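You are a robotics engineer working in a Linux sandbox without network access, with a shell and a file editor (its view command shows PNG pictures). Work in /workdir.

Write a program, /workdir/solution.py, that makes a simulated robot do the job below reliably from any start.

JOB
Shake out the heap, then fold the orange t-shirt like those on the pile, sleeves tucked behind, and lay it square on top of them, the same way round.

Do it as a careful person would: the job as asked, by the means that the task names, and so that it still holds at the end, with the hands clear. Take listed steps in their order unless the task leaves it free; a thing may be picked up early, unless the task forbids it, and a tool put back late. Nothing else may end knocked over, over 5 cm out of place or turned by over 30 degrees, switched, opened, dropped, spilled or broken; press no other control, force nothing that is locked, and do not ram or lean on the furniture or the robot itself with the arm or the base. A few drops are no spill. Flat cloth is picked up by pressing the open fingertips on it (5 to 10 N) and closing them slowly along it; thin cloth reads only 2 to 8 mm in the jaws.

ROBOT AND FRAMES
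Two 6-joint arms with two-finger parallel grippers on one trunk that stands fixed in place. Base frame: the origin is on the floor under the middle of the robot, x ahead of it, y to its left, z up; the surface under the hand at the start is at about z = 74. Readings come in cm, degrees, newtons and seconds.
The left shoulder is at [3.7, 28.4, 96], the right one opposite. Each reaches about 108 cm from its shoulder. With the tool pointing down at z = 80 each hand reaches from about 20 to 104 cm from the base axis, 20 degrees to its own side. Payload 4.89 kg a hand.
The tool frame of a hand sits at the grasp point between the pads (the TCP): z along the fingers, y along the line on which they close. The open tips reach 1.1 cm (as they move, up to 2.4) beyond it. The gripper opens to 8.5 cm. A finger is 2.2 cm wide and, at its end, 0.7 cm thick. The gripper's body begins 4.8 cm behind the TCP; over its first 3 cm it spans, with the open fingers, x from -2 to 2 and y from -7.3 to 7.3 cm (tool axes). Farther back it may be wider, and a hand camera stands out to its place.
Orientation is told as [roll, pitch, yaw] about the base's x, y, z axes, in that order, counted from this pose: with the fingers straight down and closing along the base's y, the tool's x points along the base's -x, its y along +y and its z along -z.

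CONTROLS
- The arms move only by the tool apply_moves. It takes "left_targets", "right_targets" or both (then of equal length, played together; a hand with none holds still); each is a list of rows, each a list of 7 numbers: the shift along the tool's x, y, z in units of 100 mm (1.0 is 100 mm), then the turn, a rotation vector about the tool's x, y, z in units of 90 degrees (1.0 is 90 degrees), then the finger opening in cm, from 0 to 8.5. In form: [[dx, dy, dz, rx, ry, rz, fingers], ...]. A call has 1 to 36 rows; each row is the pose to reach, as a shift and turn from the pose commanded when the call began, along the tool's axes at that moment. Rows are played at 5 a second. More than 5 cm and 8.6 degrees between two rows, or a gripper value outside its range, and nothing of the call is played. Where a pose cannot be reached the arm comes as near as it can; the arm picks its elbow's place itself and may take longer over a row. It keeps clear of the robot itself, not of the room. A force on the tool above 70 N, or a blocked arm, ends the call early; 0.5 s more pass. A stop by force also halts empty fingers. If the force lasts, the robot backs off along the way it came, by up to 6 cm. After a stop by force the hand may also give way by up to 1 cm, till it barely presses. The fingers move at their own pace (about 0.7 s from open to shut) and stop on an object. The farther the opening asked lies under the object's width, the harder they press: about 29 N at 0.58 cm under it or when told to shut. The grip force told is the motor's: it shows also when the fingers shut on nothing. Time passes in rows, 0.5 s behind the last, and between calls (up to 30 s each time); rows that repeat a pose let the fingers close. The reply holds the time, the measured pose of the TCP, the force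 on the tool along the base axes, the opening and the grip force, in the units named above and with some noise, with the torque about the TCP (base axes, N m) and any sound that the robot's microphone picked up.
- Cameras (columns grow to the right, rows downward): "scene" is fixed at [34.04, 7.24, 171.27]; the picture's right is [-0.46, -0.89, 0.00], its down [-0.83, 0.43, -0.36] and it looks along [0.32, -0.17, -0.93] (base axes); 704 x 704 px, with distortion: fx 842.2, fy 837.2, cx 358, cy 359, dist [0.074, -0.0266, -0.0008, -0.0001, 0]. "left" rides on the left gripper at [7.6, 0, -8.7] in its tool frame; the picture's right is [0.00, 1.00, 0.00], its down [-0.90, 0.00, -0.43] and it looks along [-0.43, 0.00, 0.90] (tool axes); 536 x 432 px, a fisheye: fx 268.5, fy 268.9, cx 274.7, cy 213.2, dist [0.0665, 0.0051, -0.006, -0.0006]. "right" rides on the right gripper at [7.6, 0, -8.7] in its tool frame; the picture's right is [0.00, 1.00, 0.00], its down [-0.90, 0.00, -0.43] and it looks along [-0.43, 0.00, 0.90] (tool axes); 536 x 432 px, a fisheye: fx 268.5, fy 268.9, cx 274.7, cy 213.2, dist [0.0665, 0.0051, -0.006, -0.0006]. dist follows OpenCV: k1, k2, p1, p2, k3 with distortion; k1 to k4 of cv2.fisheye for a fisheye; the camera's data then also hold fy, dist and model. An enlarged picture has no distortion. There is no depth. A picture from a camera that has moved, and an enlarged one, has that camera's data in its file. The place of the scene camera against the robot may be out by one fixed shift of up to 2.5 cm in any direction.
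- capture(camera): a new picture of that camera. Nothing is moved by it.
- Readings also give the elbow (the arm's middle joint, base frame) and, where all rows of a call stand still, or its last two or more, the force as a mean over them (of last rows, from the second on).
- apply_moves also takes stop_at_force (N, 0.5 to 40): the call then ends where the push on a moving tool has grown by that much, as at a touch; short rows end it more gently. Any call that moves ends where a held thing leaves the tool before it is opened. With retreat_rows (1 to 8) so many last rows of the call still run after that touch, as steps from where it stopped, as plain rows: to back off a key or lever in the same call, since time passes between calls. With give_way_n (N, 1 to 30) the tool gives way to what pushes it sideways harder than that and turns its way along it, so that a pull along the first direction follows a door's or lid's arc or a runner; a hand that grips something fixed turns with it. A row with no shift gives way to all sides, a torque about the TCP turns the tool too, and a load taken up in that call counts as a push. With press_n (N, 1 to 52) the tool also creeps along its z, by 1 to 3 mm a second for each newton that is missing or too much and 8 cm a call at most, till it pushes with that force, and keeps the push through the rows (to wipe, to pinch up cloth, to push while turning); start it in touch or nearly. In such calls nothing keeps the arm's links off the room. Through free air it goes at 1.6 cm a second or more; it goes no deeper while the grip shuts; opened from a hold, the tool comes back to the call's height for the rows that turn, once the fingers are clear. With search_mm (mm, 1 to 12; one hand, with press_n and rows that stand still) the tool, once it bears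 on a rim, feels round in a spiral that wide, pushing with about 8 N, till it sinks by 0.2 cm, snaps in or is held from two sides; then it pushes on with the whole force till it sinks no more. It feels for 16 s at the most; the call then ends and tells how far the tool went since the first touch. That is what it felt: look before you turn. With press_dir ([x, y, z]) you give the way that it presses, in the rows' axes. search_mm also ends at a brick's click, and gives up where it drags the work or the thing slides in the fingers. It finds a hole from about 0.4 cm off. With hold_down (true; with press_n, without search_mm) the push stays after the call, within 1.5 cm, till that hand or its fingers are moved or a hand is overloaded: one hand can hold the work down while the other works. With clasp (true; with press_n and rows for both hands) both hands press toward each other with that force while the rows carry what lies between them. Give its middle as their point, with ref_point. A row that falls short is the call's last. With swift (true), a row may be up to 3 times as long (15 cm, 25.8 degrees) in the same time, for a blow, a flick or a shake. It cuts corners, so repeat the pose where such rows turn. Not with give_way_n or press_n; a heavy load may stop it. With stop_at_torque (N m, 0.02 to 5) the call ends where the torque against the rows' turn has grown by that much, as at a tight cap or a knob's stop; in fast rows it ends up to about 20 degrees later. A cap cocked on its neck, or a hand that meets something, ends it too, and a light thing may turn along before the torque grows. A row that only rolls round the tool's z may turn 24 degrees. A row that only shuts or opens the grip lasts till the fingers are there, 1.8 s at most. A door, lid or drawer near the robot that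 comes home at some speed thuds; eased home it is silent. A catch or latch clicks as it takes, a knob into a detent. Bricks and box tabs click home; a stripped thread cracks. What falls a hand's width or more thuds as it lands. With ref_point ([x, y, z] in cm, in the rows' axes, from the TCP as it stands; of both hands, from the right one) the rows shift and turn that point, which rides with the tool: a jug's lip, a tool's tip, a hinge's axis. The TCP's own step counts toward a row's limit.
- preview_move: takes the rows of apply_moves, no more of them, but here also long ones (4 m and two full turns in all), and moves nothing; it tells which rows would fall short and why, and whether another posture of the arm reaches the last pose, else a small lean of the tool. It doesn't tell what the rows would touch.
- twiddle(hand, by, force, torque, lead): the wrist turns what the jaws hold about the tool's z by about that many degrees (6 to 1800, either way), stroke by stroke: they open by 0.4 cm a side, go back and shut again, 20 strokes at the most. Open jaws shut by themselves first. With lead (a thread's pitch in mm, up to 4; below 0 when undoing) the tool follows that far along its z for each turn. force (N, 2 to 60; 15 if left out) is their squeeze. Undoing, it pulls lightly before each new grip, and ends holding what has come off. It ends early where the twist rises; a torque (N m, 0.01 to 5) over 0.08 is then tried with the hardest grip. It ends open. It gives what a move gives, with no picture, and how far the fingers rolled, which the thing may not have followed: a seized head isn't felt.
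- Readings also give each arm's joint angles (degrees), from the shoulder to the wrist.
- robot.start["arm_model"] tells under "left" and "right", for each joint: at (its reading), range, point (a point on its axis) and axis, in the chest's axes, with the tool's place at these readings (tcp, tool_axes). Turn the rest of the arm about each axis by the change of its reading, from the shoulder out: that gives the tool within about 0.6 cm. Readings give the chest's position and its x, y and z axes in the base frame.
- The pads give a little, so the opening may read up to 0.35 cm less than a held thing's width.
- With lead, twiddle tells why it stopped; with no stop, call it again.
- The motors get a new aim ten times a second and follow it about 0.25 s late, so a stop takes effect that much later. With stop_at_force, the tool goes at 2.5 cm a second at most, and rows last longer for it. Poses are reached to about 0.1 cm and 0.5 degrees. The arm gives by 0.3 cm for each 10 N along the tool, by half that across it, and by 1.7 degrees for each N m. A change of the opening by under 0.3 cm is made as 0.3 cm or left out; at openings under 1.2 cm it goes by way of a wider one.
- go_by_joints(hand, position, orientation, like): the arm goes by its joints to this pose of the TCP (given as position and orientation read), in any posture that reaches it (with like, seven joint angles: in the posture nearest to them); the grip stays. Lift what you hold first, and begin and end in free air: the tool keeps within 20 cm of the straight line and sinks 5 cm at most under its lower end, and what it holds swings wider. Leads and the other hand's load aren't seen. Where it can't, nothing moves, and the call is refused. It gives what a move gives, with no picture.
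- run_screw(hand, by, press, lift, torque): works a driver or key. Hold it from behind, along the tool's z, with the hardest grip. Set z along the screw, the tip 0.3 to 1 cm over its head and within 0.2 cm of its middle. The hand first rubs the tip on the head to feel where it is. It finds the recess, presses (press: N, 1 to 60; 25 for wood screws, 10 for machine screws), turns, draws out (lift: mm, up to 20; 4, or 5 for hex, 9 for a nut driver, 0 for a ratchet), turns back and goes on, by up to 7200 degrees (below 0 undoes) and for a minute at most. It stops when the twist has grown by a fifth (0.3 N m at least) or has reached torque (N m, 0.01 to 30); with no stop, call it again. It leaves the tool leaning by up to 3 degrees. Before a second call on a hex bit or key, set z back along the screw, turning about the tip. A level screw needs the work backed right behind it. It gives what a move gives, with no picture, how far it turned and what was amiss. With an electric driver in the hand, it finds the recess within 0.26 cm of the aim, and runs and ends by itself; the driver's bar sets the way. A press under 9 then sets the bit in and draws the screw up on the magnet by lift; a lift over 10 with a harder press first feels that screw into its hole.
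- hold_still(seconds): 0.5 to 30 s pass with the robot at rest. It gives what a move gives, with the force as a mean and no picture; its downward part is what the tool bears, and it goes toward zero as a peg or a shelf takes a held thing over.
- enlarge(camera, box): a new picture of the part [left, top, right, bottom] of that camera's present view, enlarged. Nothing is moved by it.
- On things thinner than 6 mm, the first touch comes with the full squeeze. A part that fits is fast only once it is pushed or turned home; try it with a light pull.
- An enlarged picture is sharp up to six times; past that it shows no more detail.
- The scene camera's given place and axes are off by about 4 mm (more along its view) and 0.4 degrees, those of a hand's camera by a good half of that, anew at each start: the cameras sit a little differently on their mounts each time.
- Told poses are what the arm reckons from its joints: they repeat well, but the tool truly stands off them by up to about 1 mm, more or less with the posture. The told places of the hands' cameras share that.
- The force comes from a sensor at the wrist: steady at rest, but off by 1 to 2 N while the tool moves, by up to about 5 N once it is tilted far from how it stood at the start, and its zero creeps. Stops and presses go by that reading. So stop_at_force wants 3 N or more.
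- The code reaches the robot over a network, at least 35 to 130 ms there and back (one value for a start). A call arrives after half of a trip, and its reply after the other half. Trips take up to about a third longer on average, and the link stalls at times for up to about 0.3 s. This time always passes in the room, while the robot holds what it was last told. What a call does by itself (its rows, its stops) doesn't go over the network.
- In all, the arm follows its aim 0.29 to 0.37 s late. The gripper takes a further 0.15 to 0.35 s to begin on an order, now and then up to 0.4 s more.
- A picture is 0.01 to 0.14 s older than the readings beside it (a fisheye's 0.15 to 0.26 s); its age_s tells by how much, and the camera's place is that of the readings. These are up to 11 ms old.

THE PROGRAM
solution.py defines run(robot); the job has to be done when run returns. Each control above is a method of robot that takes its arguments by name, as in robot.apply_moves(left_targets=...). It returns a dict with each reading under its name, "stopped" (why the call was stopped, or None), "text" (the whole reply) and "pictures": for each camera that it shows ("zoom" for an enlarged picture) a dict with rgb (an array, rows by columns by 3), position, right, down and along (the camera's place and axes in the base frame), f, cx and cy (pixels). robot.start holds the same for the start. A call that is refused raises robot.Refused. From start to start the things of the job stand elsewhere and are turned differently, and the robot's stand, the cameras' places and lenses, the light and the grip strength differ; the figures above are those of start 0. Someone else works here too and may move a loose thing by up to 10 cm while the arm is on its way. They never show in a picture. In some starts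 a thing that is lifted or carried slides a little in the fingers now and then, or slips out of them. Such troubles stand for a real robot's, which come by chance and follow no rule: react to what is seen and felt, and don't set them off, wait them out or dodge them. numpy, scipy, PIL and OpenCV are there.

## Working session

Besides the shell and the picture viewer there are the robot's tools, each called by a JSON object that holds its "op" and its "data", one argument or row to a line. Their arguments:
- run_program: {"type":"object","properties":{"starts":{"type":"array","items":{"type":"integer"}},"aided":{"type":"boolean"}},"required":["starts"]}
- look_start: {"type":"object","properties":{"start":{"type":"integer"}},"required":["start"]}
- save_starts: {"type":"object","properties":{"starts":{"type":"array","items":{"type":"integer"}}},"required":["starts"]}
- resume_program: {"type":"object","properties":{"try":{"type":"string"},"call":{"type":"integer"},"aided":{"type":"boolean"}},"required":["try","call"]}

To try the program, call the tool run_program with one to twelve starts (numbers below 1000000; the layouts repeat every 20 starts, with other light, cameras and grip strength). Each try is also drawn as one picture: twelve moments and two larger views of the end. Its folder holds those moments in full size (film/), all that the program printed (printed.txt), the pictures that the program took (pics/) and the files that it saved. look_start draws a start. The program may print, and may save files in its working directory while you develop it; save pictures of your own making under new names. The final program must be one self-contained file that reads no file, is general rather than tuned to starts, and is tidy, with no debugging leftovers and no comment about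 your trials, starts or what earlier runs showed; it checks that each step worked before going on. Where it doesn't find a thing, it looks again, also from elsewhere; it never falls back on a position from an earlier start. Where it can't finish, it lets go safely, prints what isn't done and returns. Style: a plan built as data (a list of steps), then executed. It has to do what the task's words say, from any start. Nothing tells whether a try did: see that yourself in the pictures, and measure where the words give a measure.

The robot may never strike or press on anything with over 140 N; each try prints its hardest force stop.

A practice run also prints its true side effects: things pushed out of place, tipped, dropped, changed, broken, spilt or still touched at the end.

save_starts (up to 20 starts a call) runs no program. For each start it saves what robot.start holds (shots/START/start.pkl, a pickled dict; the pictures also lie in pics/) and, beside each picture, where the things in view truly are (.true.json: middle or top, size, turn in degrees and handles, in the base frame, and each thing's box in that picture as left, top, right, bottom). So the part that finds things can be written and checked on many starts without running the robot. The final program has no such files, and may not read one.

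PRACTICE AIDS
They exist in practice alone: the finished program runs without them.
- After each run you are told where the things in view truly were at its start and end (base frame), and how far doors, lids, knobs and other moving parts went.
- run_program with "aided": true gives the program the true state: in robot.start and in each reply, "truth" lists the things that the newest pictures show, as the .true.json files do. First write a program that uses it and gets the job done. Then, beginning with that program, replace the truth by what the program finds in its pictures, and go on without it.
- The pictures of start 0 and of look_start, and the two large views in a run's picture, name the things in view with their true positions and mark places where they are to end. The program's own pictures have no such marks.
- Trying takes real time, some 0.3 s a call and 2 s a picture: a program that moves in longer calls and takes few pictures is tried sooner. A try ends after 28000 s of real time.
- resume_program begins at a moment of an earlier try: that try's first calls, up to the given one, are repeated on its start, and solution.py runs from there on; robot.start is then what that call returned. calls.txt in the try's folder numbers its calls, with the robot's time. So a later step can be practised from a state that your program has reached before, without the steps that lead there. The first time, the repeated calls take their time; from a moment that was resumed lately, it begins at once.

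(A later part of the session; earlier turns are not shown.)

```bash
cd /workdir; ls; ls dev dev/src; wc -l dev/src/*; cat dev/build.sh; cat dev/var.py
```

```text
dev
pics
runs
shots
solution.py
start0
dev:
build.sh
core.py
e1.py
e2.py
e3.py
e4.py
e5.py
e6.py
e7.py
fake.py
hooks.py
hooks2.py
kin.py
lib0.py
lib1.py
m.png
m2.png
m_left.png
m_right.png
m_scene.png
main.py
mont.py
src
truths.py
var.py
vis.py

dev/src:
a_base.py
b_arms.py
c_vision.py
d_job.py
  102 dev/src/a_base.py
  169 dev/src/b_arms.py
  167 dev/src/c_vision.py
  426 dev/src/d_job.py
  864 total
cd /workdir; cat dev/src/[a-d]_*.py > dev/main.py
if [ "$1" = final ]; then cp dev/main.py solution.py; else cat dev/main.py dev/var.py dev/hooks2.py > solution.py; fi

STRICT = False
LAST_ROUND_AFTER_S = 250
def configure(robot): pass
```

```bash
cd /workdir; cat dev/src/d_job.py
```

```text
# ---------------------------------------------------------------- the job

HEM_FOLD_EXTRA = 0.3
SIDE_FOLD_INSET = (1.3, 0.8)
SIDE_FOLD_DRAW = 1.5
CARRY_HALF_SPAN, CARRY_SQUEEZE = 8.5, 3.0
CARRY_ROLL = {"left": 34, "right": 22}
CARRY_INSET, CARRY_OPENING = 3.0, 7.0
CARRY_END = 4.0
TOLERANCE, STICKING_OUT = 2.5, 1.5


class Job:
    """What is known of the table, the pile and the shirt, and the steps that work on them."""

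    def __init__(self, robot):
        self.robot, self.room = robot, Room()
        self.arms = Arms(robot, self.room)
        self.clutter = self.pile = self.pile_picture = self.shirt = self.neck = None
        self.pile_top = TABLE_TOP + 4
        self.setbacks = 0
        self.last_round = False

    def insist(self, neat, complaint):
        """A flaw that is only untidy sets the work back as long as there is time to do it again."""
        if not neat and not self.last_round:
            raise Setback(complaint)

    # ------------------------------------------------------------ looking

    def overviews(self):
        """Pictures of the whole table from both hands; more of them from another place on demand."""
        arms = self.arms
        for x, z in (42, 143), (50, 152):
            tips = {h: at((x, 18 * SIDE[h]), z) for h in HANDS}
            ways = arms.swing(tips, dict.fromkeys(HANDS, 0), WIDE_OPEN)
            arms.move({h: ways[h][:-1] + [arms.reach(h, tips[h], 0, WIDE_OPEN, (8, 0))] for h in HANDS}, settle=2)
            yield {h: self.robot.capture(camera=h)["pictures"][h] for h in HANDS}

    def enlarged(self, hand, picture, points, height):
        pixels = project(picture, np.c_[points, np.full(len(points), height)])
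        last = np.subtract(picture["rgb"].shape[1::-1], 1)
        box = np.r_[np.maximum(pixels.min(0) - 18, 0), np.minimum(pixels.max(0) + 18, last)]
        return self.robot.enlarge(camera=hand, box=box.astype(int).tolist())["pictures"]["zoom"]

    def note_pile(self, picture):
        """Take the pile's place from a picture, if it lies free there."""
        boxes = folded_shirts(top_view(picture, self.pile_top - 0.8))
        if self.pile:
            boxes = [box for box in boxes if norm(box.middle - self.pile.middle) < 14
                     and abs(box.width - self.pile.width) + abs(box.length - self.pile.length) < 5]
        if boxes:
            self.pile = max(boxes, key=lambda box: box.width * box.length)
            self.room.right = self.pile.corners[:, 1].max() + 2
            self.room.wall = self.pile.corners[:, 1].min() - 2.5
        return bool(boxes)

    def view_pile(self):
        """An enlarged picture of the pile from right above it."""
        arms, middle = self.arms, self.pile.middle
        arms.move({"left": [arms.reach("left", (42, 18, 135), 0, WIDE_OPEN)],
                   "right": [arms.reach("right", at(middle + (4, 7), 135), 0, WIDE_OPEN, (-8, 0))]}, settle=3)
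        picture = self.robot.capture(camera="right")["pictures"]["right"]
        return self.enlarged("right", picture, middle + 1.4 * (self.pile.corners - middle), self.pile_top)

    def measure_pile(self):
        """Find the pile's outline and height exactly, from an overview and a picture from above it."""
        for pictures in self.overviews():
            self.note_pile(pictures["right"])
            picture = self.view_pile()
            self.pile_top = surface_height(pictures["right"], picture, self.pile)
            if self.note_pile(picture):
                self.pile_picture = picture
                return
        raise Setback("the pile does not lie free")

    def find_shirt(self, thickness):
        """The outline of the shirt on the free part of the table, if it lies there."""
        height = TABLE_TOP + thickness / 2
        for pictures in self.overviews():
            self.note_pile(pictures["right"])
            free = (GRID[..., 1] > self.room.right - 1) & (GRID[..., 0] > self.room.near) & ~self.clutter
            left, right = (is_orange(top_view(pictures[h], height)) for h in HANDS)
            for rough in patches(left & grown(right, 1) & free, 100):
                picture = self.enlarged("left", pictures["left"], GRID[rough], height)
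                for cloth in patches(is_orange(top_view(picture, height)) & grown(rough, 1), 50):
                    return Outline(cloth)
        return None

    def look(self, thickness=0.8):
        self.shirt = self.find_shirt(thickness)
        if not self.shirt:
            raise Setback("the shirt is not to be seen on the table")

    def find_on_pile(self):
        """The outline of what has come to lie on the pile since it was measured, if anything."""
        before, after = (warmth(top_view(p, self.pile_top + 0.8)) for p in (self.pile_picture, self.view_pile()))
        around = self.pile.beyond(GRID) < 7
        change = after - before - np.median((after - before)[around & (after < 0) & (before < 0)])
        cloth = around & (after > 0.14) & (np.abs(change) > 0.018)
        solid = grown(grown(ndimage.binary_fill_holes(cloth), -0.5), 0.5)
        return next((Outline(patch) for patch in patches(solid, 100)), None)

    # ------------------------------------------------------------ handling cloth

    def close_on(self, poses):
        """From just above these poses, press the open fingertips on the cloth and shut them along it."""
        arms = self.arms
        for wider, force in (0, 7), (1.5, 10):
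            poses = {h: pose.moved(opening=min(pose.opening + wider, WIDE_OPEN)) for h, pose in poses.items()}
            arms.move({h: [pose.moved((0, 0, z)) for z in [3] * (4 if wider else 1) + [1.2, 0]]
                       for h, pose in poses.items()})
            shares = [1, 0.8, 0.6, 0.4, 0.2, 0, 0, 0]
            arms.play({h: [pose.moved(0.08 * (-1) ** i * pose.axes[:, 0] + (0, 0, -0.25), share * pose.opening)
                           for i, share in enumerate(shares)] for h, pose in poses.items()}, press_n=force)
            poses = {h: pose for h, pose in poses.items() if not arms.holds(h)}
            if not poses:
                return
            arms.move({h: [arms.pose(h).moved((0, 0, 3))] for h in poses})
        raise Setback("the fingers caught no cloth")

    def pinch(self, spots, opening=5.0, slack=35.0, turn_after=0.0, height=TABLE_TOP + 0.6):
        """Pinch the cloth at each hand's (point, closing bearing); a hand without one waits aside."""
        arms = self.arms
        yaws, poses = dict.fromkeys(HANDS, 0), {}
        for h, (point, closing) in spots.items():
            yaws[h], poses[h] = arms.over(h, at(point, height), closing, opening, slack, turn_after)
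        goal = {h: poses[h].tip + (0, 0, 16) if h in poses else at((36, 34 * SIDE[h]), 135) for h in HANDS}
        ways = arms.swing(goal, yaws, opening)
        arms.move({h: ways[h] + [poses[h].moved((0, 0, 7))] if h in poses else ways[h] for h in HANDS})
        self.close_on(poses)

    def shake(self, hands, depth):
        dips = [-depth, -depth, 0, 0] * 2
        self.arms.play({h: [self.arms.pose(h).moved((0, 0, dip)) for dip in dips] for h in hands}, swift=True)

    def let_go(self, ways, out=(0, 0), step=4.8):
        """Follow these ways, open the fingers, sweep out by so much to smooth the pinch away, and rise."""
        self.arms.move(ways, step)
        sweep = [(0.05, 0), (0.12, 0), (0.2, 0), (1, 0.7), (1.25, 11)]
        self.arms.move({h: [way[-1].moved(at(share * np.array(out), rise), 4.5) for share, rise in sweep]
                        for h, way in ways.items()}, 4)

    def lane(self, half_width):
        """The y along which something of this half width is laid: clear of the pile and easy to reach."""
        return max(self.room.right + half_width + 2, 0)

    def shake_by_one_end(self, hand):
        """Let the pinched shirt hang from one hand, shake it, and trail it across the table. Returns where it ends."""
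        arms, room, side = self.arms, self.room, SIDE[hand]
        own, other = (room.left - 12, room.right + 12)[::side]
        start, end = np.array([room.near + 16, own]), np.array([room.near + 60, other])
        base = arms.base[hand][:2]
        end = base + unit(end - base) * min(100, norm(end - base))
        arms.move({hand: [arms.pose(hand).moved((0, 0, 14)), arms.reach(hand, at(start, TABLE_TOP + 92), -30 * side)]})
        self.shake([hand], 12)
        self.let_go({hand: [arms.reach(hand, at(start, TABLE_TOP + 78)),
                            arms.reach(hand, at(end, TABLE_TOP + 2.5), -40 * side)]})
        return end

    def take_two(self, spots, heading=0.0):
        """Pinch the left and the right hand's spot. Returns their distance and the yaws that face this heading."""
        across = spots[0][0] - spots[1][0]
        turn = wrap(heading + 90 - bearing(across))
        self.pinch(dict(zip(HANDS, spots)), turn_after=turn)
        return norm(across), {h: self.arms.yaw[h] + turn for h in HANDS}

    def spread(self, spots, stretch):
        """Hang the shirt from two spots, pull it taut between them, shake it, and lay it out toward the robot."""
        arms, room = self.arms, self.room
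        span, yaws = self.take_two(spots)
        start_x, end_x = min(room.far - 10, 93), min(room.near + 6, 31)
        y = self.lane(39 if span > 55 else 31)
        hang = {h: at((start_x, y + SIDE[h] * (span / 2 - 1.5)), TABLE_TOP + 71) for h in HANDS}
        arms.move(arms.swing(hang, yaws, rise=9))
        taut = {h: [arms.pose(h).moved((0, SIDE[h] * stretch / 2, 0))] for h in HANDS}
        arms.move(taut, 0.5, stop_at_force=3)
        self.shake(HANDS, 8)
        tops = {h: arms.pose(h).moved((0, 0, -8)) for h in HANDS}
        self.let_go({h: [top] + arms.line(h, top.tip, (end_x, top.tip[1], TABLE_TOP + 1.5), 2)
                     for h, top in tops.items()})
        self.look()

    def turn_round(self, spots):
        """Turn the shirt by its hem corners: a quarter turn, a change of hands, and another quarter turn."""
        arms, room = self.arms, self.room
        span, yaws = self.take_two(spots, -90)

        def tips(y, heading, height):
            frame = Frame(np.array([room.near + 34, y]), heading)
            return {h: at(frame.point(SIDE[h] * (span / 2 - 0.5), 0), TABLE_TOP + height) for h in HANDS}

        high, low, end = tips(-12, -65, 66), tips(max(room.right + 7, -26), -90, 26), tips(2, -90, 1.5)
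        arms.move(arms.swing(high, {h: yaws[h] + 25 for h in HANDS}, rise=9))
        self.let_go({h: [arms.reach(h, low[h], yaws[h]), arms.reach(h, end[h])] for h in HANDS})
        self.look()
        self.spread([self.shirt.corner(end[h][:2] + (5 * SIDE[h], 8)) for h in ("right", "left")], 10)

    def hold_edge(self, frame, up, height, half_span):
        """Poses for both hands on a folded edge, tilted alike as far as reach demands, and the strain that is left."""
        arms = self.arms
        pitches, rolls = np.meshgrid(np.arange(-32, 85, 4), np.arange(0, 29, 4), indexing="ij")
        tips, axes, strains, costs = {}, {}, {}, {}
        for h in HANDS:
            angles = np.c_[np.full(rolls.size, -90 * SIDE[h]), -CARRY_ROLL[h] - rolls.ravel(), -pitches.ravel()]
            tilts = Rotation.from_euler("zxy", angles, degrees=True)
            tips[h] = at(frame.point(SIDE[h] * half_span, up), height)
            axes[h] = (Rotation.from_euler("z", frame.heading, degrees=True) * tilts).as_matrix() @ TOOL_DOWN
            wrists = arms.wrist(h, tips[h], axes[h])[0]
            crowding = np.maximum(27 - norm((wrists - arms.base[OTHER[h]])[:, :2] - (0, 12 * SIDE[h])), 0)
            strains[h] = arms.strain(h, tips[h] + (0, 0, 2.5 * (height < TABLE_TOP + 3)), axes[h]) + crowding
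            costs[h] = 1.5 * rolls + 100 * strains[h].reshape(rolls.shape)
        pitch = np.argmin(np.abs(pitches[:, 0]) + sum(cost.min(1) for cost in costs.values()))
        best = {h: pitch * rolls.shape[1] + costs[h][pitch].argmin() for h in HANDS}
        return {h: Pose(tips[h], axes[h][best[h]], 0.0) for h in HANDS}, sum(strains[h][best[h]] for h in HANDS)

    def edge_ways(self, stations):
        poses = [self.hold_edge(*station)[0] for station in stations]
        return {h: [pair[h] for pair in poses] for h in HANDS}

    def put_down(self):
        """Lay whatever the hands hold on the free part of the table, and raise them open."""
        arms = self.arms
        poses = {h: arms.pose(h) for h in HANDS}
        holding = [h for h in HANDS if arms.holds(h) and poses[h].tip[2] > self.pile_top + 6]
        ways = {h: [pose] for h, pose in poses.items()}
        if holding:
            half_span = norm(poses["left"].tip - poses["right"].tip) / 2 - 1 if len(holding) == 2 else 10

            def tips(x, height):
                return {h: at((self.room.near + x, self.lane(35) + SIDE[h] * half_span), height) for h in HANDS}

            outward = {h: -90 * SIDE[h] if half_span < 15 else arms.yaw[h] for h in HANDS}
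            arms.move(arms.swing(tips(55, TABLE_TOP + 70), outward, rise=10))
            ways = {h: [arms.reach(h, tip)] for h, tip in tips(18, TABLE_TOP + 4).items()}
        self.let_go(ways)

    # ------------------------------------------------------------ the steps

    def survey(self):
        room = self.room
        pictures = next((pictures for pictures in self.overviews() if self.note_pile(pictures["right"])), None)
        if not pictures:
            raise Setback("no pile of folded shirts is to be seen")
        views = [top_view(pictures[h], TABLE_TOP) for h in HANDS]
        room.near, room.far = table_edges(views)
        starts = [GRID[thing][:, 1].min() for thing in patches(things_on_table(views[0], room), 4)]
        room.left = min([y for y in starts if y > room.right + 55] + [room.right + 90])
        self.clutter = grown(is_orange(views[0]) & (GRID[..., 1] >= room.left), 1.5)
        self.measure_pile()

    def shake_out(self):
        shirt = self.find_shirt(0.8)
        if shirt:
            spot = shirt.corner(shirt.farthest_from(shirt.middle), 2.5 + 2 * (self.setbacks % 3))
            hand, height = "left" if spot[0][1] > 0 else "right", TABLE_TOP + 0.8
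        else:
            shirt = self.find_on_pile()
            if not shirt:
                raise Setback("the shirt is neither on the table nor on the pile")
            spot = shirt.corner(self.pile.point(7, 9), 0)[0], self.pile.heading + 90
            hand, height = "right", self.pile_top + 1.8
        self.pinch({hand: spot}, 6, height=height)
        end = self.shake_by_one_end(hand)
        self.look()
        spot = self.shirt.corner(self.shirt.farthest_from(end))
        hand = "left" if spot[0][1] > 0 else "right"
        self.pinch({hand: spot})
        self.shake_by_one_end(hand)
        self.look()
        if norm(np.ptp(self.shirt.points, axis=0)) < 50:
            raise Setback("the shirt still lies in a heap")

    def open_up(self):
        first = self.shirt.farthest_from(self.shirt.middle)
        pair = [first, self.shirt.farthest_from(first)]
        for _ in range(4):
            self.spread([self.shirt.corner(point) for point in sorted(pair, key=bearing, reverse=True)], 22)
            shirt = self.shirt
            if shirt.hem():
                return
            apex = shirt.outermost(toward(0))
            nearer, farther = sorted((shirt.outermost(toward(a)) for a in (115, -115)), key=lambda p: norm(p - apex))
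            straight_edge = shirt.gap(np.linspace(apex, nearer, 30)).max() < 3 and norm(apex - nearer) > 30
            pair = [apex, nearer if straight_edge else farther]
        raise Setback("the hem does not come free")

    def lay_flat(self):
        for _ in range(5):
            shirt = self.shirt
            guess = Frame(np.array([shirt.points[:, 0].max() - 1.5, shirt.middle[1]]), 0)
            self.neck, gap = shirt.fit([COLLAR, SHOULDER, [(HALF_BODY, -30), (HALF_BODY, -50)]], guess)
            flat = gap < 0.8 and shirt.gap(self.neck.point(np.array([-18, 0, 18]), np.full(3, -56))).max() < 0
            if flat and shirt.shows_print(self.neck):
                return
            hem = shirt.hem()
            if not hem:
                break
            corners = sorted((hem.point(side * (HALF_BODY + 2), -2) for side in (1, -1)), key=bearing, reverse=True)
            turns_over = toward(hem.heading) @ toward(bearing(corners[0] - corners[1]) - 90) < 0
            spots = [shirt.corner(corner) for corner in corners]
            if flat or turns_over and shirt.shows_print(hem):
                self.turn_round(spots)
            else:
                self.spread(spots, 10)
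        raise Setback("the shirt does not lie flat and face up")

    def find_folds(self, thickness):
        """Look at the shirt once its lower half is behind. Returns how far the fold lies below the neck."""
        self.look(thickness)
        shirt = self.shirt
        top = shirt.points[:, 0].max()
        guess = Frame(np.array([top - 1.5, self.neck.origin[1]]), 0)
        neck, gap = min((shirt.fit([COLLAR], Frame(guess.point(across, 0), 0)) for across in (-4, 0, 4)),
                        key=lambda fit: fit[1])
        depth = -np.median(shirt.extents(neck, 1, np.arange(-10, 11))[:, 0])
        self.neck, _ = shirt.fit([COLLAR, [(0, -depth), (12, -depth)]], neck)
        if abs(depth - self.pile.length) > 6 or not shirt.shows_print(neck):
            raise Setback("the fold came undone")
        self.insist(gap < 0.8, "the collar does not lie flat")
        return depth

    def fold_lower_half(self):
        arms, neck = self.arms, self.neck
        depth, y = self.pile.length + HEM_FOLD_EXTRA, self.lane(31)
        self.pinch({h: (neck.point(20 * SIDE[h], -depth), neck.heading) for h in HANDS}, 3.5, 0)
        ends = {h: at((37, y + 20.2 * SIDE[h]), TABLE_TOP + 1.5) for h in HANDS}
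        hang = {h: ends[h] + (depth + 8, 0, depth + 1.5) for h in HANDS}
        arms.move({h: [arms.pose(h).moved((0, 0, 10)), arms.reach(h, hang[h], arms.yaw[h] - neck.heading)]
                   for h in HANDS}, settle=2)
        self.let_go({h: arms.line(h, hang[h], ends[h], 4) for h in HANDS}, (-4, 0), 3.5)
        self.neck = Frame(np.array([35 + depth, y]), 0)
        self.fold_depth = self.find_folds(1.2)
        self.insist(abs(self.fold_depth - depth) < TOLERANCE, "the fold is not at the pile's length")

    def tuck_side(self, hand):
        """Fold one side with its sleeve behind; the hand of that side pinches at the lower fold."""
        arms, neck, side = self.arms, self.neck, SIDE[hand]
        out, up = side * neck.axes[0], neck.axes[1]
        upper, lower = self.pile.width / 2 - np.array(SIDE_FOLD_INSET)
        points = {OTHER[hand]: neck.point(side * upper, -6.5), hand: neck.point(side * lower, 3 - self.fold_depth)}
        self.pinch({h: (point, bearing(out)) for h, point in points.items()}, 3.5, 0)
        leans = {hand: -20 * out, OTHER[hand]: (0, 0)}
        hang = {h: at(point - 21 * out + SIDE_FOLD_DRAW * up, TABLE_TOP + 22) for h, point in points.items()}
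        arms.move({h: arms.line(h, at(points[h], TABLE_TOP + 2), hang[h], 3, leans[h]) for h in HANDS}, 4)
        self.let_go({h: arms.line(h, hang[h], at(points[h] - 1.5 * out, TABLE_TOP + 2), 3, leans[h]) for h in HANDS},
                    4 * out, 3.5)
        self.fold_depth = self.find_folds(1.6)
        edge = (side * self.shirt.extents(self.neck, 0, np.arange(2 - self.fold_depth, -6))).max(1)
        self.insist(np.abs(edge - (upper + lower) / 2).max() < TOLERANCE, f"the {hand} side is not folded straight")

    def lay_on_pile(self):
        arms = self.arms
        self.measure_pile()
        self.look(1.6)
        packet, pile, top = self.shirt.box(), self.pile, self.pile_top
        wide, hang = CARRY_HALF_SPAN, packet.length - 4
        poses = self.hold_edge(packet, CARRY_INSET, TABLE_TOP + 1.1, wide)[0]
        poses = {h: pose.moved(opening=CARRY_OPENING) for h, pose in poses.items()}
        arms.yaw = {h: -90 * SIDE[h] for h in HANDS}
        arms.move({h: [poses[h].moved((0, 4 * SIDE[h], 20)), poses[h].moved((0, 0, 7))] for h in HANDS})
        self.close_on(poses)

        for start, narrow in zip(np.linspace(hang + 2, hang - 6, 9), wide - CARRY_SQUEEZE * np.linspace(2, 0, 9).clip(0, 1)):
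            if self.hold_edge(pile, start, top + hang + 2, narrow)[1] < 0.2:
                break
        over = np.r_[packet.point(0, hang), packet.heading], np.r_[pile.point(0, start), pile.heading]
        lift = [(packet, 7, TABLE_TOP + 8, wide), (packet, 21, TABLE_TOP + 22, narrow)]
        carry = [(Frame(place[:2], place[2]), 0, top + hang + 4, narrow) for place in np.linspace(*over, 6)[:-1]]
        arms.move(self.edge_ways(lift + carry + [(pile, start, top + hang + 2, narrow)]), 4, settle=3)
        lay = [(pile, CARRY_END + share * (start - CARRY_END), top + 2.3 + height * (hang - 2.3), half_span)
               for share, height, half_span in [(1, 1, narrow), (0.6, 0.66, narrow), (0.3, 0.32, wide), (0, 0, wide)]]
        self.let_go(self.edge_ways(lay), -0.8 * pile.axes[1], 3)
        self.check_stack()

    def check_stack(self):
        pile, shirt = self.pile, self.find_on_pile()
        self.shirt = shirt
        if not shirt:
            raise Setback("the shirt does not lie on the pile")


@dataclass
class Step:
    name: str
    action: Callable
    arguments: tuple = ()


PLAN = [
    Step("find the table and the pile", Job.survey),
    Step("shake out the heap", Job.shake_out),
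    Step("open the shirt until its hem is free", Job.open_up),
    Step("lay it flat and face up", Job.lay_flat),
    Step("fold the lower half behind", Job.fold_lower_half),
    Step("tuck the left side and sleeve behind", Job.tuck_side, ("left",)),
    Step("tuck the right side and sleeve behind", Job.tuck_side, ("right",)),
    Step("lay it square on the pile", Job.lay_on_pile),
]
RESTART_STEP = 1
MOST_SETBACKS = 12
LAST_ROUND_AFTER_S = 1500


def run(robot):
    job, index = Job(robot), 0
    while index < len(PLAN):
        step = PLAN[index]
        try:
            step.action(job, *step.arguments)
            index += 1
        except Setback as setback:
            print(f"Could not {step.name}: {setback}")
            job.setbacks += 1
            for _ in range(3):
                try:
                    job.put_down()
                    break
                except Setback as trouble:
                    print(f"While letting go: {trouble}")
            if job.last_round or job.setbacks > MOST_SETBACKS:
                print("Not done: " + "; ".join(step.name for step in PLAN[index:]))
                return
            job.last_round = job.arms.state["clock"] > LAST_ROUND_AFTER_S
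            index = min(index, RESTART_STEP)
    print("The shirt lies folded on the pile.")
```

```bash
cd /workdir; cat dev/src/a_base.py dev/src/b_arms.py
```

```text
"""Shake out the heaped t-shirt, fold it like those on the pile and lay it square on top of them.

The shirt is folded face up. For each fold both hands pinch it on the fold line, lift it until the part
beyond the line hangs behind the rest, and lay it down again on that part.
Lengths are in cm and angles in degrees, in the robot's base frame.
"""
import re
from dataclasses import dataclass
from typing import Callable

import cv2
import numpy as np
from scipy import ndimage
from scipy.optimize import least_squares
from scipy.spatial.transform import Rotation

HANDS = ("left", "right")
SIDE = {"left": 1, "right": -1}
OTHER = {"left": "right", "right": "left"}
TOOL_DOWN = np.diag([-1.0, 1.0, -1.0])
WIDE_OPEN = 8.5
EMPTY_JAWS = 0.1
TABLE_TOP = 74.0


class Setback(Exception):
    """A step did not have its effect."""


# ---------------------------------------------------------------- geometry

def norm(v):
    return np.linalg.norm(v, axis=-1)


def unit(v):
    return np.asarray(v) / (norm(v)[..., None] + 1e-9)


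def bearing(v):
    return float(np.degrees(np.arctan2(v[1], v[0])))


def toward(angle):
    return np.array([np.cos(np.radians(angle)), np.sin(np.radians(angle))])


def wrap(angle, period=360.0):
    return (angle + period / 2) % period - period / 2


def at(xy, z):
    return np.array([xy[0], xy[1], z], float)


@dataclass
class Frame:
    """Level axes on a shirt: 'up' runs along the heading, from hem to collar, and 'across' to the left of it."""
    origin: np.ndarray
    heading: float

    @property
    def axes(self):
        return np.array([toward(self.heading + 90), toward(self.heading)])

    def point(self, across, up):
        return self.origin + np.stack([across, up], -1) @ self.axes

    def local(self, points):
        return (points - self.origin) @ self.axes.T


@dataclass
class Box(Frame):
    """A folded shirt; the origin is the middle of its folded edge."""
    width: float
    length: float

    @property
    def middle(self):
        return self.point(0, self.length / 2)

    @property
    def corners(self):
        return self.point(np.array([1, -1, -1, 1]) * self.width / 2, np.array([0, 0, 1, 1]) * self.length)

    def beyond(self, points):
        """How far these points lie outside the box."""
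        half = np.array([self.width, self.length]) / 2
        return (np.abs(self.local(points) - (0, half[1])) - half).max(-1)


@dataclass
class Room:
    """The table's edges (x), the wall behind the pile (y), and the free stretch (y) between pile and clutter."""
    near: float = 15.0
    far: float = 110.0
    wall: float = -90.0
    right: float = -60.0
    left: float = 60.0


# ---------------------------------------------------------------- arms

def tip_length(opening):
    """How far the fingertips reach beyond the TCP at this opening."""
    return 2.4 - 5.715 * (1 - np.sqrt(1 - ((opening / 2 - 0.55) / 5.715) ** 2))


def tool_axes(yaw, leans):
    """Axes of a tool turned by yaw, then leaned (degrees along base x, y) away from straight down."""
    turns = Rotation.from_rotvec(np.c_[leans[:, 1], -leans[:, 0], np.zeros(len(leans))], degrees=True)
    return (turns * Rotation.from_euler("z", yaw, degrees=True)).as_matrix() @ TOOL_DOWN


@dataclass
class Pose:
    """Place of the fingertips, tool axes and finger opening."""
    tip: np.ndarray
    axes: np.ndarray
    opening: float

    @property
    def tcp(self):
        return self.tip - tip_length(self.opening) * self.axes[:, 2]

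    def moved(self, shift=(0, 0, 0), opening=None):
        return Pose(self.tip + shift, self.axes, self.opening if opening is None else opening)

    def turn_to(self, other):
        return Rotation.from_matrix(self.axes.T @ other.axes).as_rotvec(degrees=True)

    def part_way(self, other, share):
        axes = self.axes @ Rotation.from_rotvec(share * self.turn_to(other), degrees=True).as_matrix()
        opening = float(np.clip(self.opening + share * (other.opening - self.opening), 0, WIDE_OPEN))
        return Pose(self.tcp + share * (other.tcp - self.tcp) + tip_length(opening) * axes[:, 2], axes, opening)

    def row_to(self, other):
        shift = self.axes.T @ (other.tcp - self.tcp)
        return [*(shift / 10).tolist(), *(self.turn_to(other) / 90).tolist(), float(other.opening)]


class Arms:
    """Both arms, moved by fingertip poses."""
    SIDE_OFFSET, WRIST_LINK, HAND_LENGTH = 13.4, 10.0, 26.5
    FOLDED, EASY, STRETCHED = 20.0, 78.5, 81.2
    LEANS = np.array([(x, y) for x in range(-100, 101, 4) for y in range(-100, 101, 4) if np.hypot(x, y) <= 100])

    def __init__(self, robot, room):
        self.robot, self.room, self.state = robot, room, robot.start
        self.base = {h: np.add(robot.start["chest position"], (6, 42 * SIDE[h], 0)) for h in HANDS}
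        self.grip = {h: min(self.state[h + "_opening"], WIDE_OPEN) for h in HANDS}
        self.yaw = {h: self.state[h + "_orientation"][2] for h in HANDS}

    def pose(self, hand):
        axes = Rotation.from_euler("xyz", self.state[hand + "_orientation"], degrees=True).as_matrix() @ TOOL_DOWN
        return Pose(self.state[hand + "_position"] + tip_length(self.grip[hand]) * axes[:, 2], axes, self.grip[hand])

    def holds(self, hand):
        return self.grip[hand] == 0 and self.state[hand + "_opening"] > EMPTY_JAWS

    def wrist(self, hand, tip, axes):
        """For each of the tool axes: the wrist's centre, the forearm's end, and the arm plane's normal."""
        centre = tip - self.HAND_LENGTH * axes[:, :, 2]
        out = centre[:, :2] - self.base[hand][:2]
        azimuth = np.arctan2(out[:, 1], out[:, 0]) + SIDE[hand] * np.arcsin(np.minimum(self.SIDE_OFFSET / norm(out), 1))
        normal = np.c_[-np.sin(azimuth), np.cos(azimuth), np.zeros(len(axes))]
        link = self.WRIST_LINK * unit(np.cross(axes[:, :, 2], normal))
        return centre, centre - link + SIDE[hand] * self.SIDE_OFFSET * normal, normal

    def strain(self, hand, tip, axes):
        """By how much each of the tool axes is out of reach or too near a wall or the table."""
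        centre, forearm, normal = self.wrist(hand, tip, axes)
        stretch = norm(forearm - self.base[hand])
        excess = [stretch - self.STRETCHED, 0.05 * (stretch - self.EASY), self.FOLDED - stretch,
                  24 - norm((centre - self.base[hand])[:, :2]),
                  30 * (np.abs((normal * axes[:, :, 2]).sum(1)) - 0.87)]
        bodies = [(forearm, 7.0), (centre, 7.0), (tip + axes @ (7.6, 0, -11.5), 3.5),
                  (tip + axes @ (0, 5, -7.5), 4.0), (tip + axes @ (0, -5, -7.5), 4.0)]
        for point, radius in bodies:
            excess += [point[:, 0] + radius - self.room.far, self.room.wall + radius - point[:, 1],
                       TABLE_TOP + radius - point[:, 2]]
        return np.maximum(excess, 0).sum(0)

    def azimuth(self, hand, tip):
        return bearing(self.wrist(hand, tip, TOOL_DOWN[None])[2][0]) - 90

    def reach(self, hand, tip, yaw=None, opening=None, lean=(0, 0)):
        """A pose with the fingertips there, leaning off the wished lean no more than reach and walls demand."""
        tip = np.asarray(tip, float)
        azimuth = self.azimuth(hand, tip)
        self.yaw[hand] = np.clip(self.yaw[hand] if yaw is None else yaw, azimuth - 150, azimuth + 150)
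        axes = tool_axes(self.yaw[hand], self.LEANS)
        best = np.argmin(norm(self.LEANS - lean) + 100 * self.strain(hand, tip, axes))
        return Pose(tip, axes[best], self.grip[hand] if opening is None else opening)

    def line(self, hand, start, end, count, lean=(0, 0)):
        return [self.reach(hand, tip, lean=lean) for tip in np.linspace(start, end, count + 1)[1:]]

    def over(self, hand, tip, closing, opening, slack=0.0, turn_after=0.0):
        """Yaw and pose that set both fingertips level about this point, to close along that bearing."""
        easiest = self.azimuth(hand, tip) - turn_after / 2
        options = []
        for twist in np.linspace(-slack, slack, 7):
            yaw = easiest + wrap(closing + twist - 90 - easiest, 180)
            leans = np.arange(-48, 49, 4)[:, None] * toward(yaw)
            axes = tool_axes(yaw, leans)
            cost = norm(leans) + 100 * self.strain(hand, tip, axes) + 0.5 * abs(twist)
            options.append((cost.min(), yaw, Pose(tip, axes[cost.argmin()], opening)))
        return min(options, key=lambda option: option[0])[1:]

    def swing(self, goal, yaws, opening=None, rise=0.0):
        """Ways that take both hands to these points, turning about their middle so that they stay apart."""
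        def describe(tips):
            across = tips["left"] - tips["right"]
            return np.r_[(tips["left"] + tips["right"]) / 2, wrap(bearing(across) - 90), norm(across[:2]), across[2]]

        start = {h: self.pose(h).moved((0, 0, rise)) for h in HANDS}
        first, last, first_yaws = describe({h: start[h].tip for h in HANDS}), describe(goal), dict(self.yaw)
        count = int(max(abs(last[3] - first[3]) / 25, norm(last[:3] - first[:3]) / 45)) + 1
        ways = {h: [start[h]] if rise else [] for h in HANDS}
        for share in np.arange(1, count + 1) / count:
            now = first + share * (last - first)
            across = at(now[4] * toward(now[3] + 90), now[5])
            for h in HANDS:
                yaw = first_yaws[h] + share * (yaws[h] - first_yaws[h])
                ways[h].append(self.reach(h, now[:3] + SIDE[h] * across / 2, yaw, opening))
        return ways

    def play(self, rows, **options):
        """Play equally long lists of poses, one pose a row. Returns how many rows were used up."""
        targets = {h + "_targets": [self.pose(h).row_to(pose) for pose in poses] for h, poses in rows.items()}
        held = [h for h, poses in rows.items() if self.holds(h) and poses[-1].opening == 0]
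        try:
            self.state = self.robot.apply_moves(**targets, **options)
        except self.robot.Refused as refusal:
            raise Setback(f"a move was refused: {refusal}")
        ended = re.search(r"\brow (\d+)", self.state["text"])
        played = min(int(ended[1]) if ended else 36, *map(len, rows.values()))
        self.grip.update({h: poses[played - 1].opening for h, poses in rows.items()})
        if self.state["stopped"] and "stop_at_force" not in options:
            raise Setback(self.state["stopped"])
        if not all(map(self.holds, held)):
            raise Setback("the shirt slipped out of the fingers")
        return played

    def rows(self, ways, step):
        """The hands' ways cut into rows, in step with each other."""
        here = {h: self.pose(h) for h in ways}
        rows = {h: [] for h in ways}
        for k in range(max(map(len, ways.values()))):
            goal = {h: way[min(k, len(way) - 1)] for h, way in ways.items()}
            count = 1 + int(max(max(norm(goal[h].tcp - here[h].tcp) / step, norm(here[h].turn_to(goal[h])) / 8.2)
                                for h in ways))
            for h in ways:
                rows[h] += [here[h].part_way(goal[h], (i + 1) / count) for i in range(count)]
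            here = goal
        return rows

    def move(self, ways, step=4.8, settle=0, **options):
        """Take the hands through their lists of poses; after a row that falls short they go on with the next."""
        ways = {h: way + way[-1:] * settle for h, way in ways.items()}
        for _ in range(14):
            rows = self.rows(ways, step)
            played = self.play({h: poses[:36] for h, poses in rows.items()}, **options)
            ways = {h: poses[played:] for h, poses in rows.items()}
            if self.state["stopped"] or not any(ways.values()):
                return
        raise Setback("the arms cannot follow their way")
```

```bash
cd /workdir; cat dev/src/c_vision.py dev/hooks2.py dev/truths.py; cat /tmp/w/fk.sh
```

```text
# ---------------------------------------------------------------- seeing

CELL = 0.25
GRID = np.stack(np.meshgrid(np.arange(8, 115, CELL), np.arange(-90, 80, CELL), indexing="ij"), -1)

# The left half of a t-shirt's outline as (across, up), from the back of the neck; HEM from the middle of the hem.
HALF_BODY = 23.4
COLLAR = [(0, -0.3), (4, 0), (7.3, 1.3), (8.6, -0.5), (12, -1.9)]
SHOULDER = [(12, -1.9), (20, -5)]
HEM = [[(0, 0), (HALF_BODY - 2, 0)], [(HALF_BODY, 2), (HALF_BODY, 16)]]


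def project(picture, points):
    """Pixels at which a picture shows these points."""
    rays = np.asarray(points, float) - picture["position"]
    x, y, z = (rays @ picture[axis] for axis in ("right", "down", "along"))
    if picture.get("model") == "fisheye":
        radius = np.hypot(x, y) + 1e-9
        angle = np.minimum(np.arctan2(radius, z), 1.4)
        scale = angle * np.polyval([*picture["dist"][::-1], 1], angle ** 2) / radius
    else:
        scale = 1 / np.maximum(z, 1e-3)
    return np.stack([picture["f"] * x * scale + picture["cx"],
                     picture.get("fy", picture["f"]) * y * scale + picture["cy"]], -1)


def top_view(picture, height, grid=GRID):
    """The picture laid onto a level plane, one pixel per cell; black where it shows nothing."""
    pixels = project(picture, np.dstack([grid, np.full(grid.shape[:2], height)])).astype(np.float32)
    view = cv2.remap(picture["rgb"], pixels[..., 0], pixels[..., 1], cv2.INTER_LINEAR, borderMode=cv2.BORDER_REPLICATE)
    rows, columns = picture["rgb"].shape[:2]
    view[((pixels < 0) | (pixels > (columns - 1, rows - 1))).any(-1)] = 0
    return view


def warmth(view):
    """Red over blue, whatever the brightness."""
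    view = cv2.GaussianBlur(view.astype(np.float32), (0, 0), 0.7)
    return (view[..., 0] - view[..., 2]) / (view.sum(-1) + 20)


def is_orange(view):
    return warmth(view) > 0.14


def grown(mask, by):
    """A mask grown (or, below zero, shrunk) by so many cm."""
    if by < 0:
        return ~grown(~mask, -by)
    return cv2.distanceTransform((~mask).astype(np.uint8), cv2.DIST_L2, 5) <= by / CELL


def area(mask):
    return mask.sum() * CELL ** 2


def patches(mask, smallest):
    """The connected parts of a mask that have at least this area, the largest first."""
    labels, _ = ndimage.label(mask)
    sizes = np.bincount(labels.ravel())[1:] * CELL ** 2
    return [labels == i + 1 for i in np.argsort(-sizes) if sizes[i] >= smallest]


def table_edges(views):
    """The x of the table's near and far edge: where its blue tint begins and ends."""
    rise = 0
    for view in views:
        plain = ~grown(is_orange(view) | (view.sum(-1) == 0), 2) & (np.abs(GRID[..., 1]) < 40)
        rise = rise + (np.clip(ndimage.gaussian_filter(warmth(view), 2, order=(1, 0)), -0.01, 0.01) * plain).sum(1)
    xs = GRID[:, 0, 0]
    return xs[np.argmin(rise * (xs < 50))], xs[np.argmax(rise * (xs > 70))]


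def things_on_table(view, room):
    """Cells of the table whose colour is not the table's own."""
    tint = warmth(view)
    table = (GRID[..., 0] > room.near + 3) & (GRID[..., 0] < room.far - 12) & ~grown(view.sum(-1) == 0, 1)
    return table & (np.abs(tint - np.median(tint[table])) > 0.06)


def surface_height(first, second, box):
    """The height of the level plane on which two pictures agree best inside this box."""
    grid = box.point(*np.meshgrid(np.arange(-10, 10, CELL), np.arange(4, box.length - 4, CELL)))
    heights = np.arange(TABLE_TOP, TABLE_TOP + 16, 0.2)
    scores = [np.corrcoef(*(warmth(top_view(p, z, grid)).ravel() for p in (first, second)))[0, 1] for z in heights]
    return heights[np.argmax(np.nan_to_num(scores))]


class Outline:
    """A garment as seen from above."""

    def __init__(self, cloth):
        self.mask = ndimage.binary_fill_holes(cloth)
        self.points = GRID[self.mask]
        self.middle = self.points.mean(0)
        self.area = area(self.mask)
        self.lettering = GRID[self.mask & ~cloth]
        outside, inside = (cv2.distanceTransform(m.astype(np.uint8), cv2.DIST_L2, 5) for m in (~self.mask, self.mask))
        self.distance = ndimage.gaussian_filter((outside - inside).astype(float) * CELL, 1)

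    def gap(self, points):
        """How far these points lie outside the outline (below zero: inside)."""
        return ndimage.map_coordinates(self.distance, ((points - GRID[0, 0]) / CELL).T, order=1, mode="nearest")

    def farthest_from(self, point):
        return self.points[np.argmax(norm(self.points - point))]

    def outermost(self, direction):
        return self.points[np.argmax(self.points @ direction)]

    def corner(self, near, inset=2.0):
        """Where to pinch the corner near this point, and the bearing in which the corner points."""
        tip = self.points[np.argmin(norm(self.points - near))]
        out = unit(tip - self.points[norm(self.points - tip) < 6].mean(0))
        return tip - inset * out, bearing(out)

    def fit(self, lines, guess):
        """The frame in which these lines and their mirror images lie best on the outline, and their mean gap."""
        half = np.concatenate([np.linspace(a, b, int(2 * norm(np.subtract(a, b))), endpoint=False)
                               for line in lines for a, b in zip(line, line[1:])])
        shape = np.r_[half, half * (-1, 1)]

        def shifted(by):
            return Frame(guess.origin + by[:2], guess.heading + by[2])

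        best = least_squares(lambda by: self.gap(shifted(by).point(*shape.T)), np.zeros(3), loss="soft_l1", f_scale=0.4)
        return shifted(best.x), np.abs(best.fun).mean()

    def hem(self):
        """The frame of the hem, if it lies straight with both its corners free."""
        hull = cv2.approxPolyDP(cv2.convexHull(self.points.astype(np.float32)), 1.5, True)[:, 0].astype(float)
        fits = [self.fit(HEM, Frame((a + b) / 2, bearing(a - b) - 90)) for a in hull for b in hull
                if abs(norm(a - b) - 2 * HALF_BODY) < 9 and (self.middle - a) @ toward(bearing(a - b) - 90) > 12]
        frame, gap = min(fits, key=lambda fit: fit[1], default=(None, np.inf))
        return frame if gap < 1.0 else None

    def shows_print(self, frame):
        return (np.abs(frame.local(self.lettering)[:, 0]) < 10).sum() * CELL ** 2 > 12

    def extents(self, frame, axis, places):
        """Least and greatest coordinate along one axis of the frame, at these places along the other."""
        local = frame.local(self.points)
        cuts = [local[np.abs(local[:, 1 - axis] - place) < 0.4, axis] for place in places]
        return np.array([(cut.min(), cut.max()) if len(cut) else (0, 0) for cut in cuts]) + (-CELL / 3, CELL / 3)

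    def box(self):
        """The rectangle of a folded shirt that lies with its collar away from the robot."""
        frame = Frame(self.middle, wrap(cv2.minAreaRect(self.points.astype(np.float32))[2], 90))
        places = np.arange(-12, 11)
        for _ in range(2):
            sides = self.extents(frame, 0, places)
            slope, offset = np.polyfit(places, sides.mean(1), 1)
            frame = Frame(frame.point(offset, 0), frame.heading + np.degrees(np.arctan(slope)))
        ends = self.extents(frame, 1, np.arange(-10, 11))
        fold = np.median(ends[:, 0])
        return Box(frame.point(0, fold), frame.heading, np.median(np.diff(sides)), ends[:, 1].max() - fold)


def folded_shirts(view):
    """The boxes of the orange rectangles in a top view."""
    orange = ndimage.binary_fill_holes(is_orange(view))
    outlines = [Outline(grown(core, 7) & orange) for core in patches(grown(orange, -5), 200)]
    boxes = [(outline.box(), outline) for outline in outlines]
    return [box for box, outline in boxes if abs(outline.area / (box.width * box.length) - 0.95) < 0.06
            and box.beyond(outline.points).max() < 3]




import time as _time, pickle as _pickle
class _Spy:
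    def __init__(self, robot):
        self._r = robot; self.start = robot.start; self.Refused = robot.Refused; self.n = 0; self.clock = robot.start['clock']; self.truth = robot.start.get('truth'); self.pics = {}; self.k = 0; self.step = ''
    def shirt(self):
        return next((t for t in (self.truth or []) if t['name'] == 'orange t-shirt'), None)
    def __getattr__(self, name):
        f = getattr(self._r, name)
        def call(**kw):
            t = _time.time(); r = f(**kw); self.n += 1
            if r.get('truth') and any(t['name'] == 'orange t-shirt' for t in r['truth']): self.truth = r['truth']
            self.pics.update(r.get('pictures') or {})
            if name == 'apply_moves':
                hs = [h for h in ('left', 'right') if h + '_targets' in kw]
                print('   #%d rows %d t %.1f +%.1f real %.0f' % (self.n, len(kw[hs[0] + '_targets']), r['clock'], r['clock'] - self.clock, _time.time() - t),
                      *['%s %s %s o%.2f F%s' % (h[0].upper(), np.round(r[h + '_position'], 1).tolist(), np.round(r[h + '_orientation']).astype(int).tolist(), r[h + '_opening'], r[h + '_wrist_force']) for h in hs],
                      {k: v for k, v in kw.items() if 'targets' not in k} or '', (r['stopped'] or '')[:90],
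                      *[l for l in r['text'].split('\n') if not l.startswith(('left_', 'right_', 'chest', 'clock', 'left joints', 'right joints', 'stopped', 'stops so'))])
            self.clock = r.get('clock', self.clock)
            return r
        return call
def _dump(job, kind, o):
    s = job.robot; s.k += 1
    _pickle.dump(dict(pics=dict(s.pics), truth=s.truth, room=dict(job.room.__dict__), call=s.n, pile=dict(job.pile.__dict__), pile_top=job.pile_top, before=job.pile_picture if kind == 'final' else None), open('look%02d_%s.pkl' % (s.k, kind), 'wb'))
    t = s.shirt()
    print('LOOK', s.k, kind, 'call', s.n, 'area', o and o.area, t and (t['own_corners'], t['neck'], t['lies_open'], t['top_z']))
def _wrap(name, after=None, before=None):
    f = getattr(Job, name)
    def g(self, *a, **k):
        if before: before(self, *a)
        r = f(self, *a, **k)
        if after: after(self, r)
        return r
    setattr(Job, name, g)
_wrap('find_shirt', lambda j, o: _dump(j, j.robot.step, o))
_wrap('find_on_pile', lambda j, o: _dump(j, 'final', o))
_wrap('measure_pile', lambda j, o: print('PILE', j.pile.middle.round(2), j.pile, j.pile_top, j.room))
_wrap('turn_round', None, lambda j, *a: print('TURN ROUND'))
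def _insist(self, neat, complaint):
    if not neat:
        print('FLAW', complaint)
        if STRICT and not self.last_round: raise Setback(complaint)
Job.insist = _insist
def _named(step):
    f = step.action
    def g(job, *a):
        job.robot.step = f.__name__.replace('_', '') + ''.join(a); print('STEP', step.name, 'call', job.robot.n, 't', job.robot.clock)
        return f(job, *a)
    step.action = g
for _s in PLAN: _named(_s)
_run = run
def run(robot):
    try:
        spy = _Spy(robot); configure(spy); _run(spy)
    finally:
        print('.' * 10 + '\n' + (' ' * 199 + '\n') * 14)
import json, numpy as np
def things(i):
    return sum([json.load(open(f'/workdir/shots/{i%20}/pics/000_{c}.true.json'))['things'] for c in ['scene','left','right']],[])
def pile(i):
    p=next(t for t in things(i) if t['name'].startswith('folded') and t['centre'][2]>76)
    return np.array(p['centre'][:2]), p['yaw']+90
def room(i):
    hc=next(t for t in things(i) if t['name']=='orange t-shirt')['centre']
    return 17+5*round((hc[0]-54)/5), -62-5*round((-8-hc[1])/5)
for s in "$@"; do ( timeout 250 python3 /tmp/w/t.py $s 2>&1 | sed 's/F\[0.0, 0.0, 0.0\]//g; s/np.float64//g' | grep -v "^ *$" > /tmp/w/fk$s.txt ) & 
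if (( ++n % 2 == 0 )); then wait; fi; done; wait
for s in "$@"; do echo == $s; grep -E '!!|Could|Error|FLAW|folded on|Not done' /tmp/w/fk$s.txt | cut -c1-270 | head -12; done
```

```bash
cd /workdir; sed -i 's/crowding = np.maximum(27 - /crowding = np.maximum(31 - /' dev/src/d_job.py; sh dev/build.sh; bash /tmp/w/fk.sh 19 4 16 18
```

```text
== 19
The shirt lies folded on the pile.
== 4
The shirt lies folded on the pile.
== 16
The shirt lies folded on the pile.
== 18
The shirt lies folded on the pile.
```

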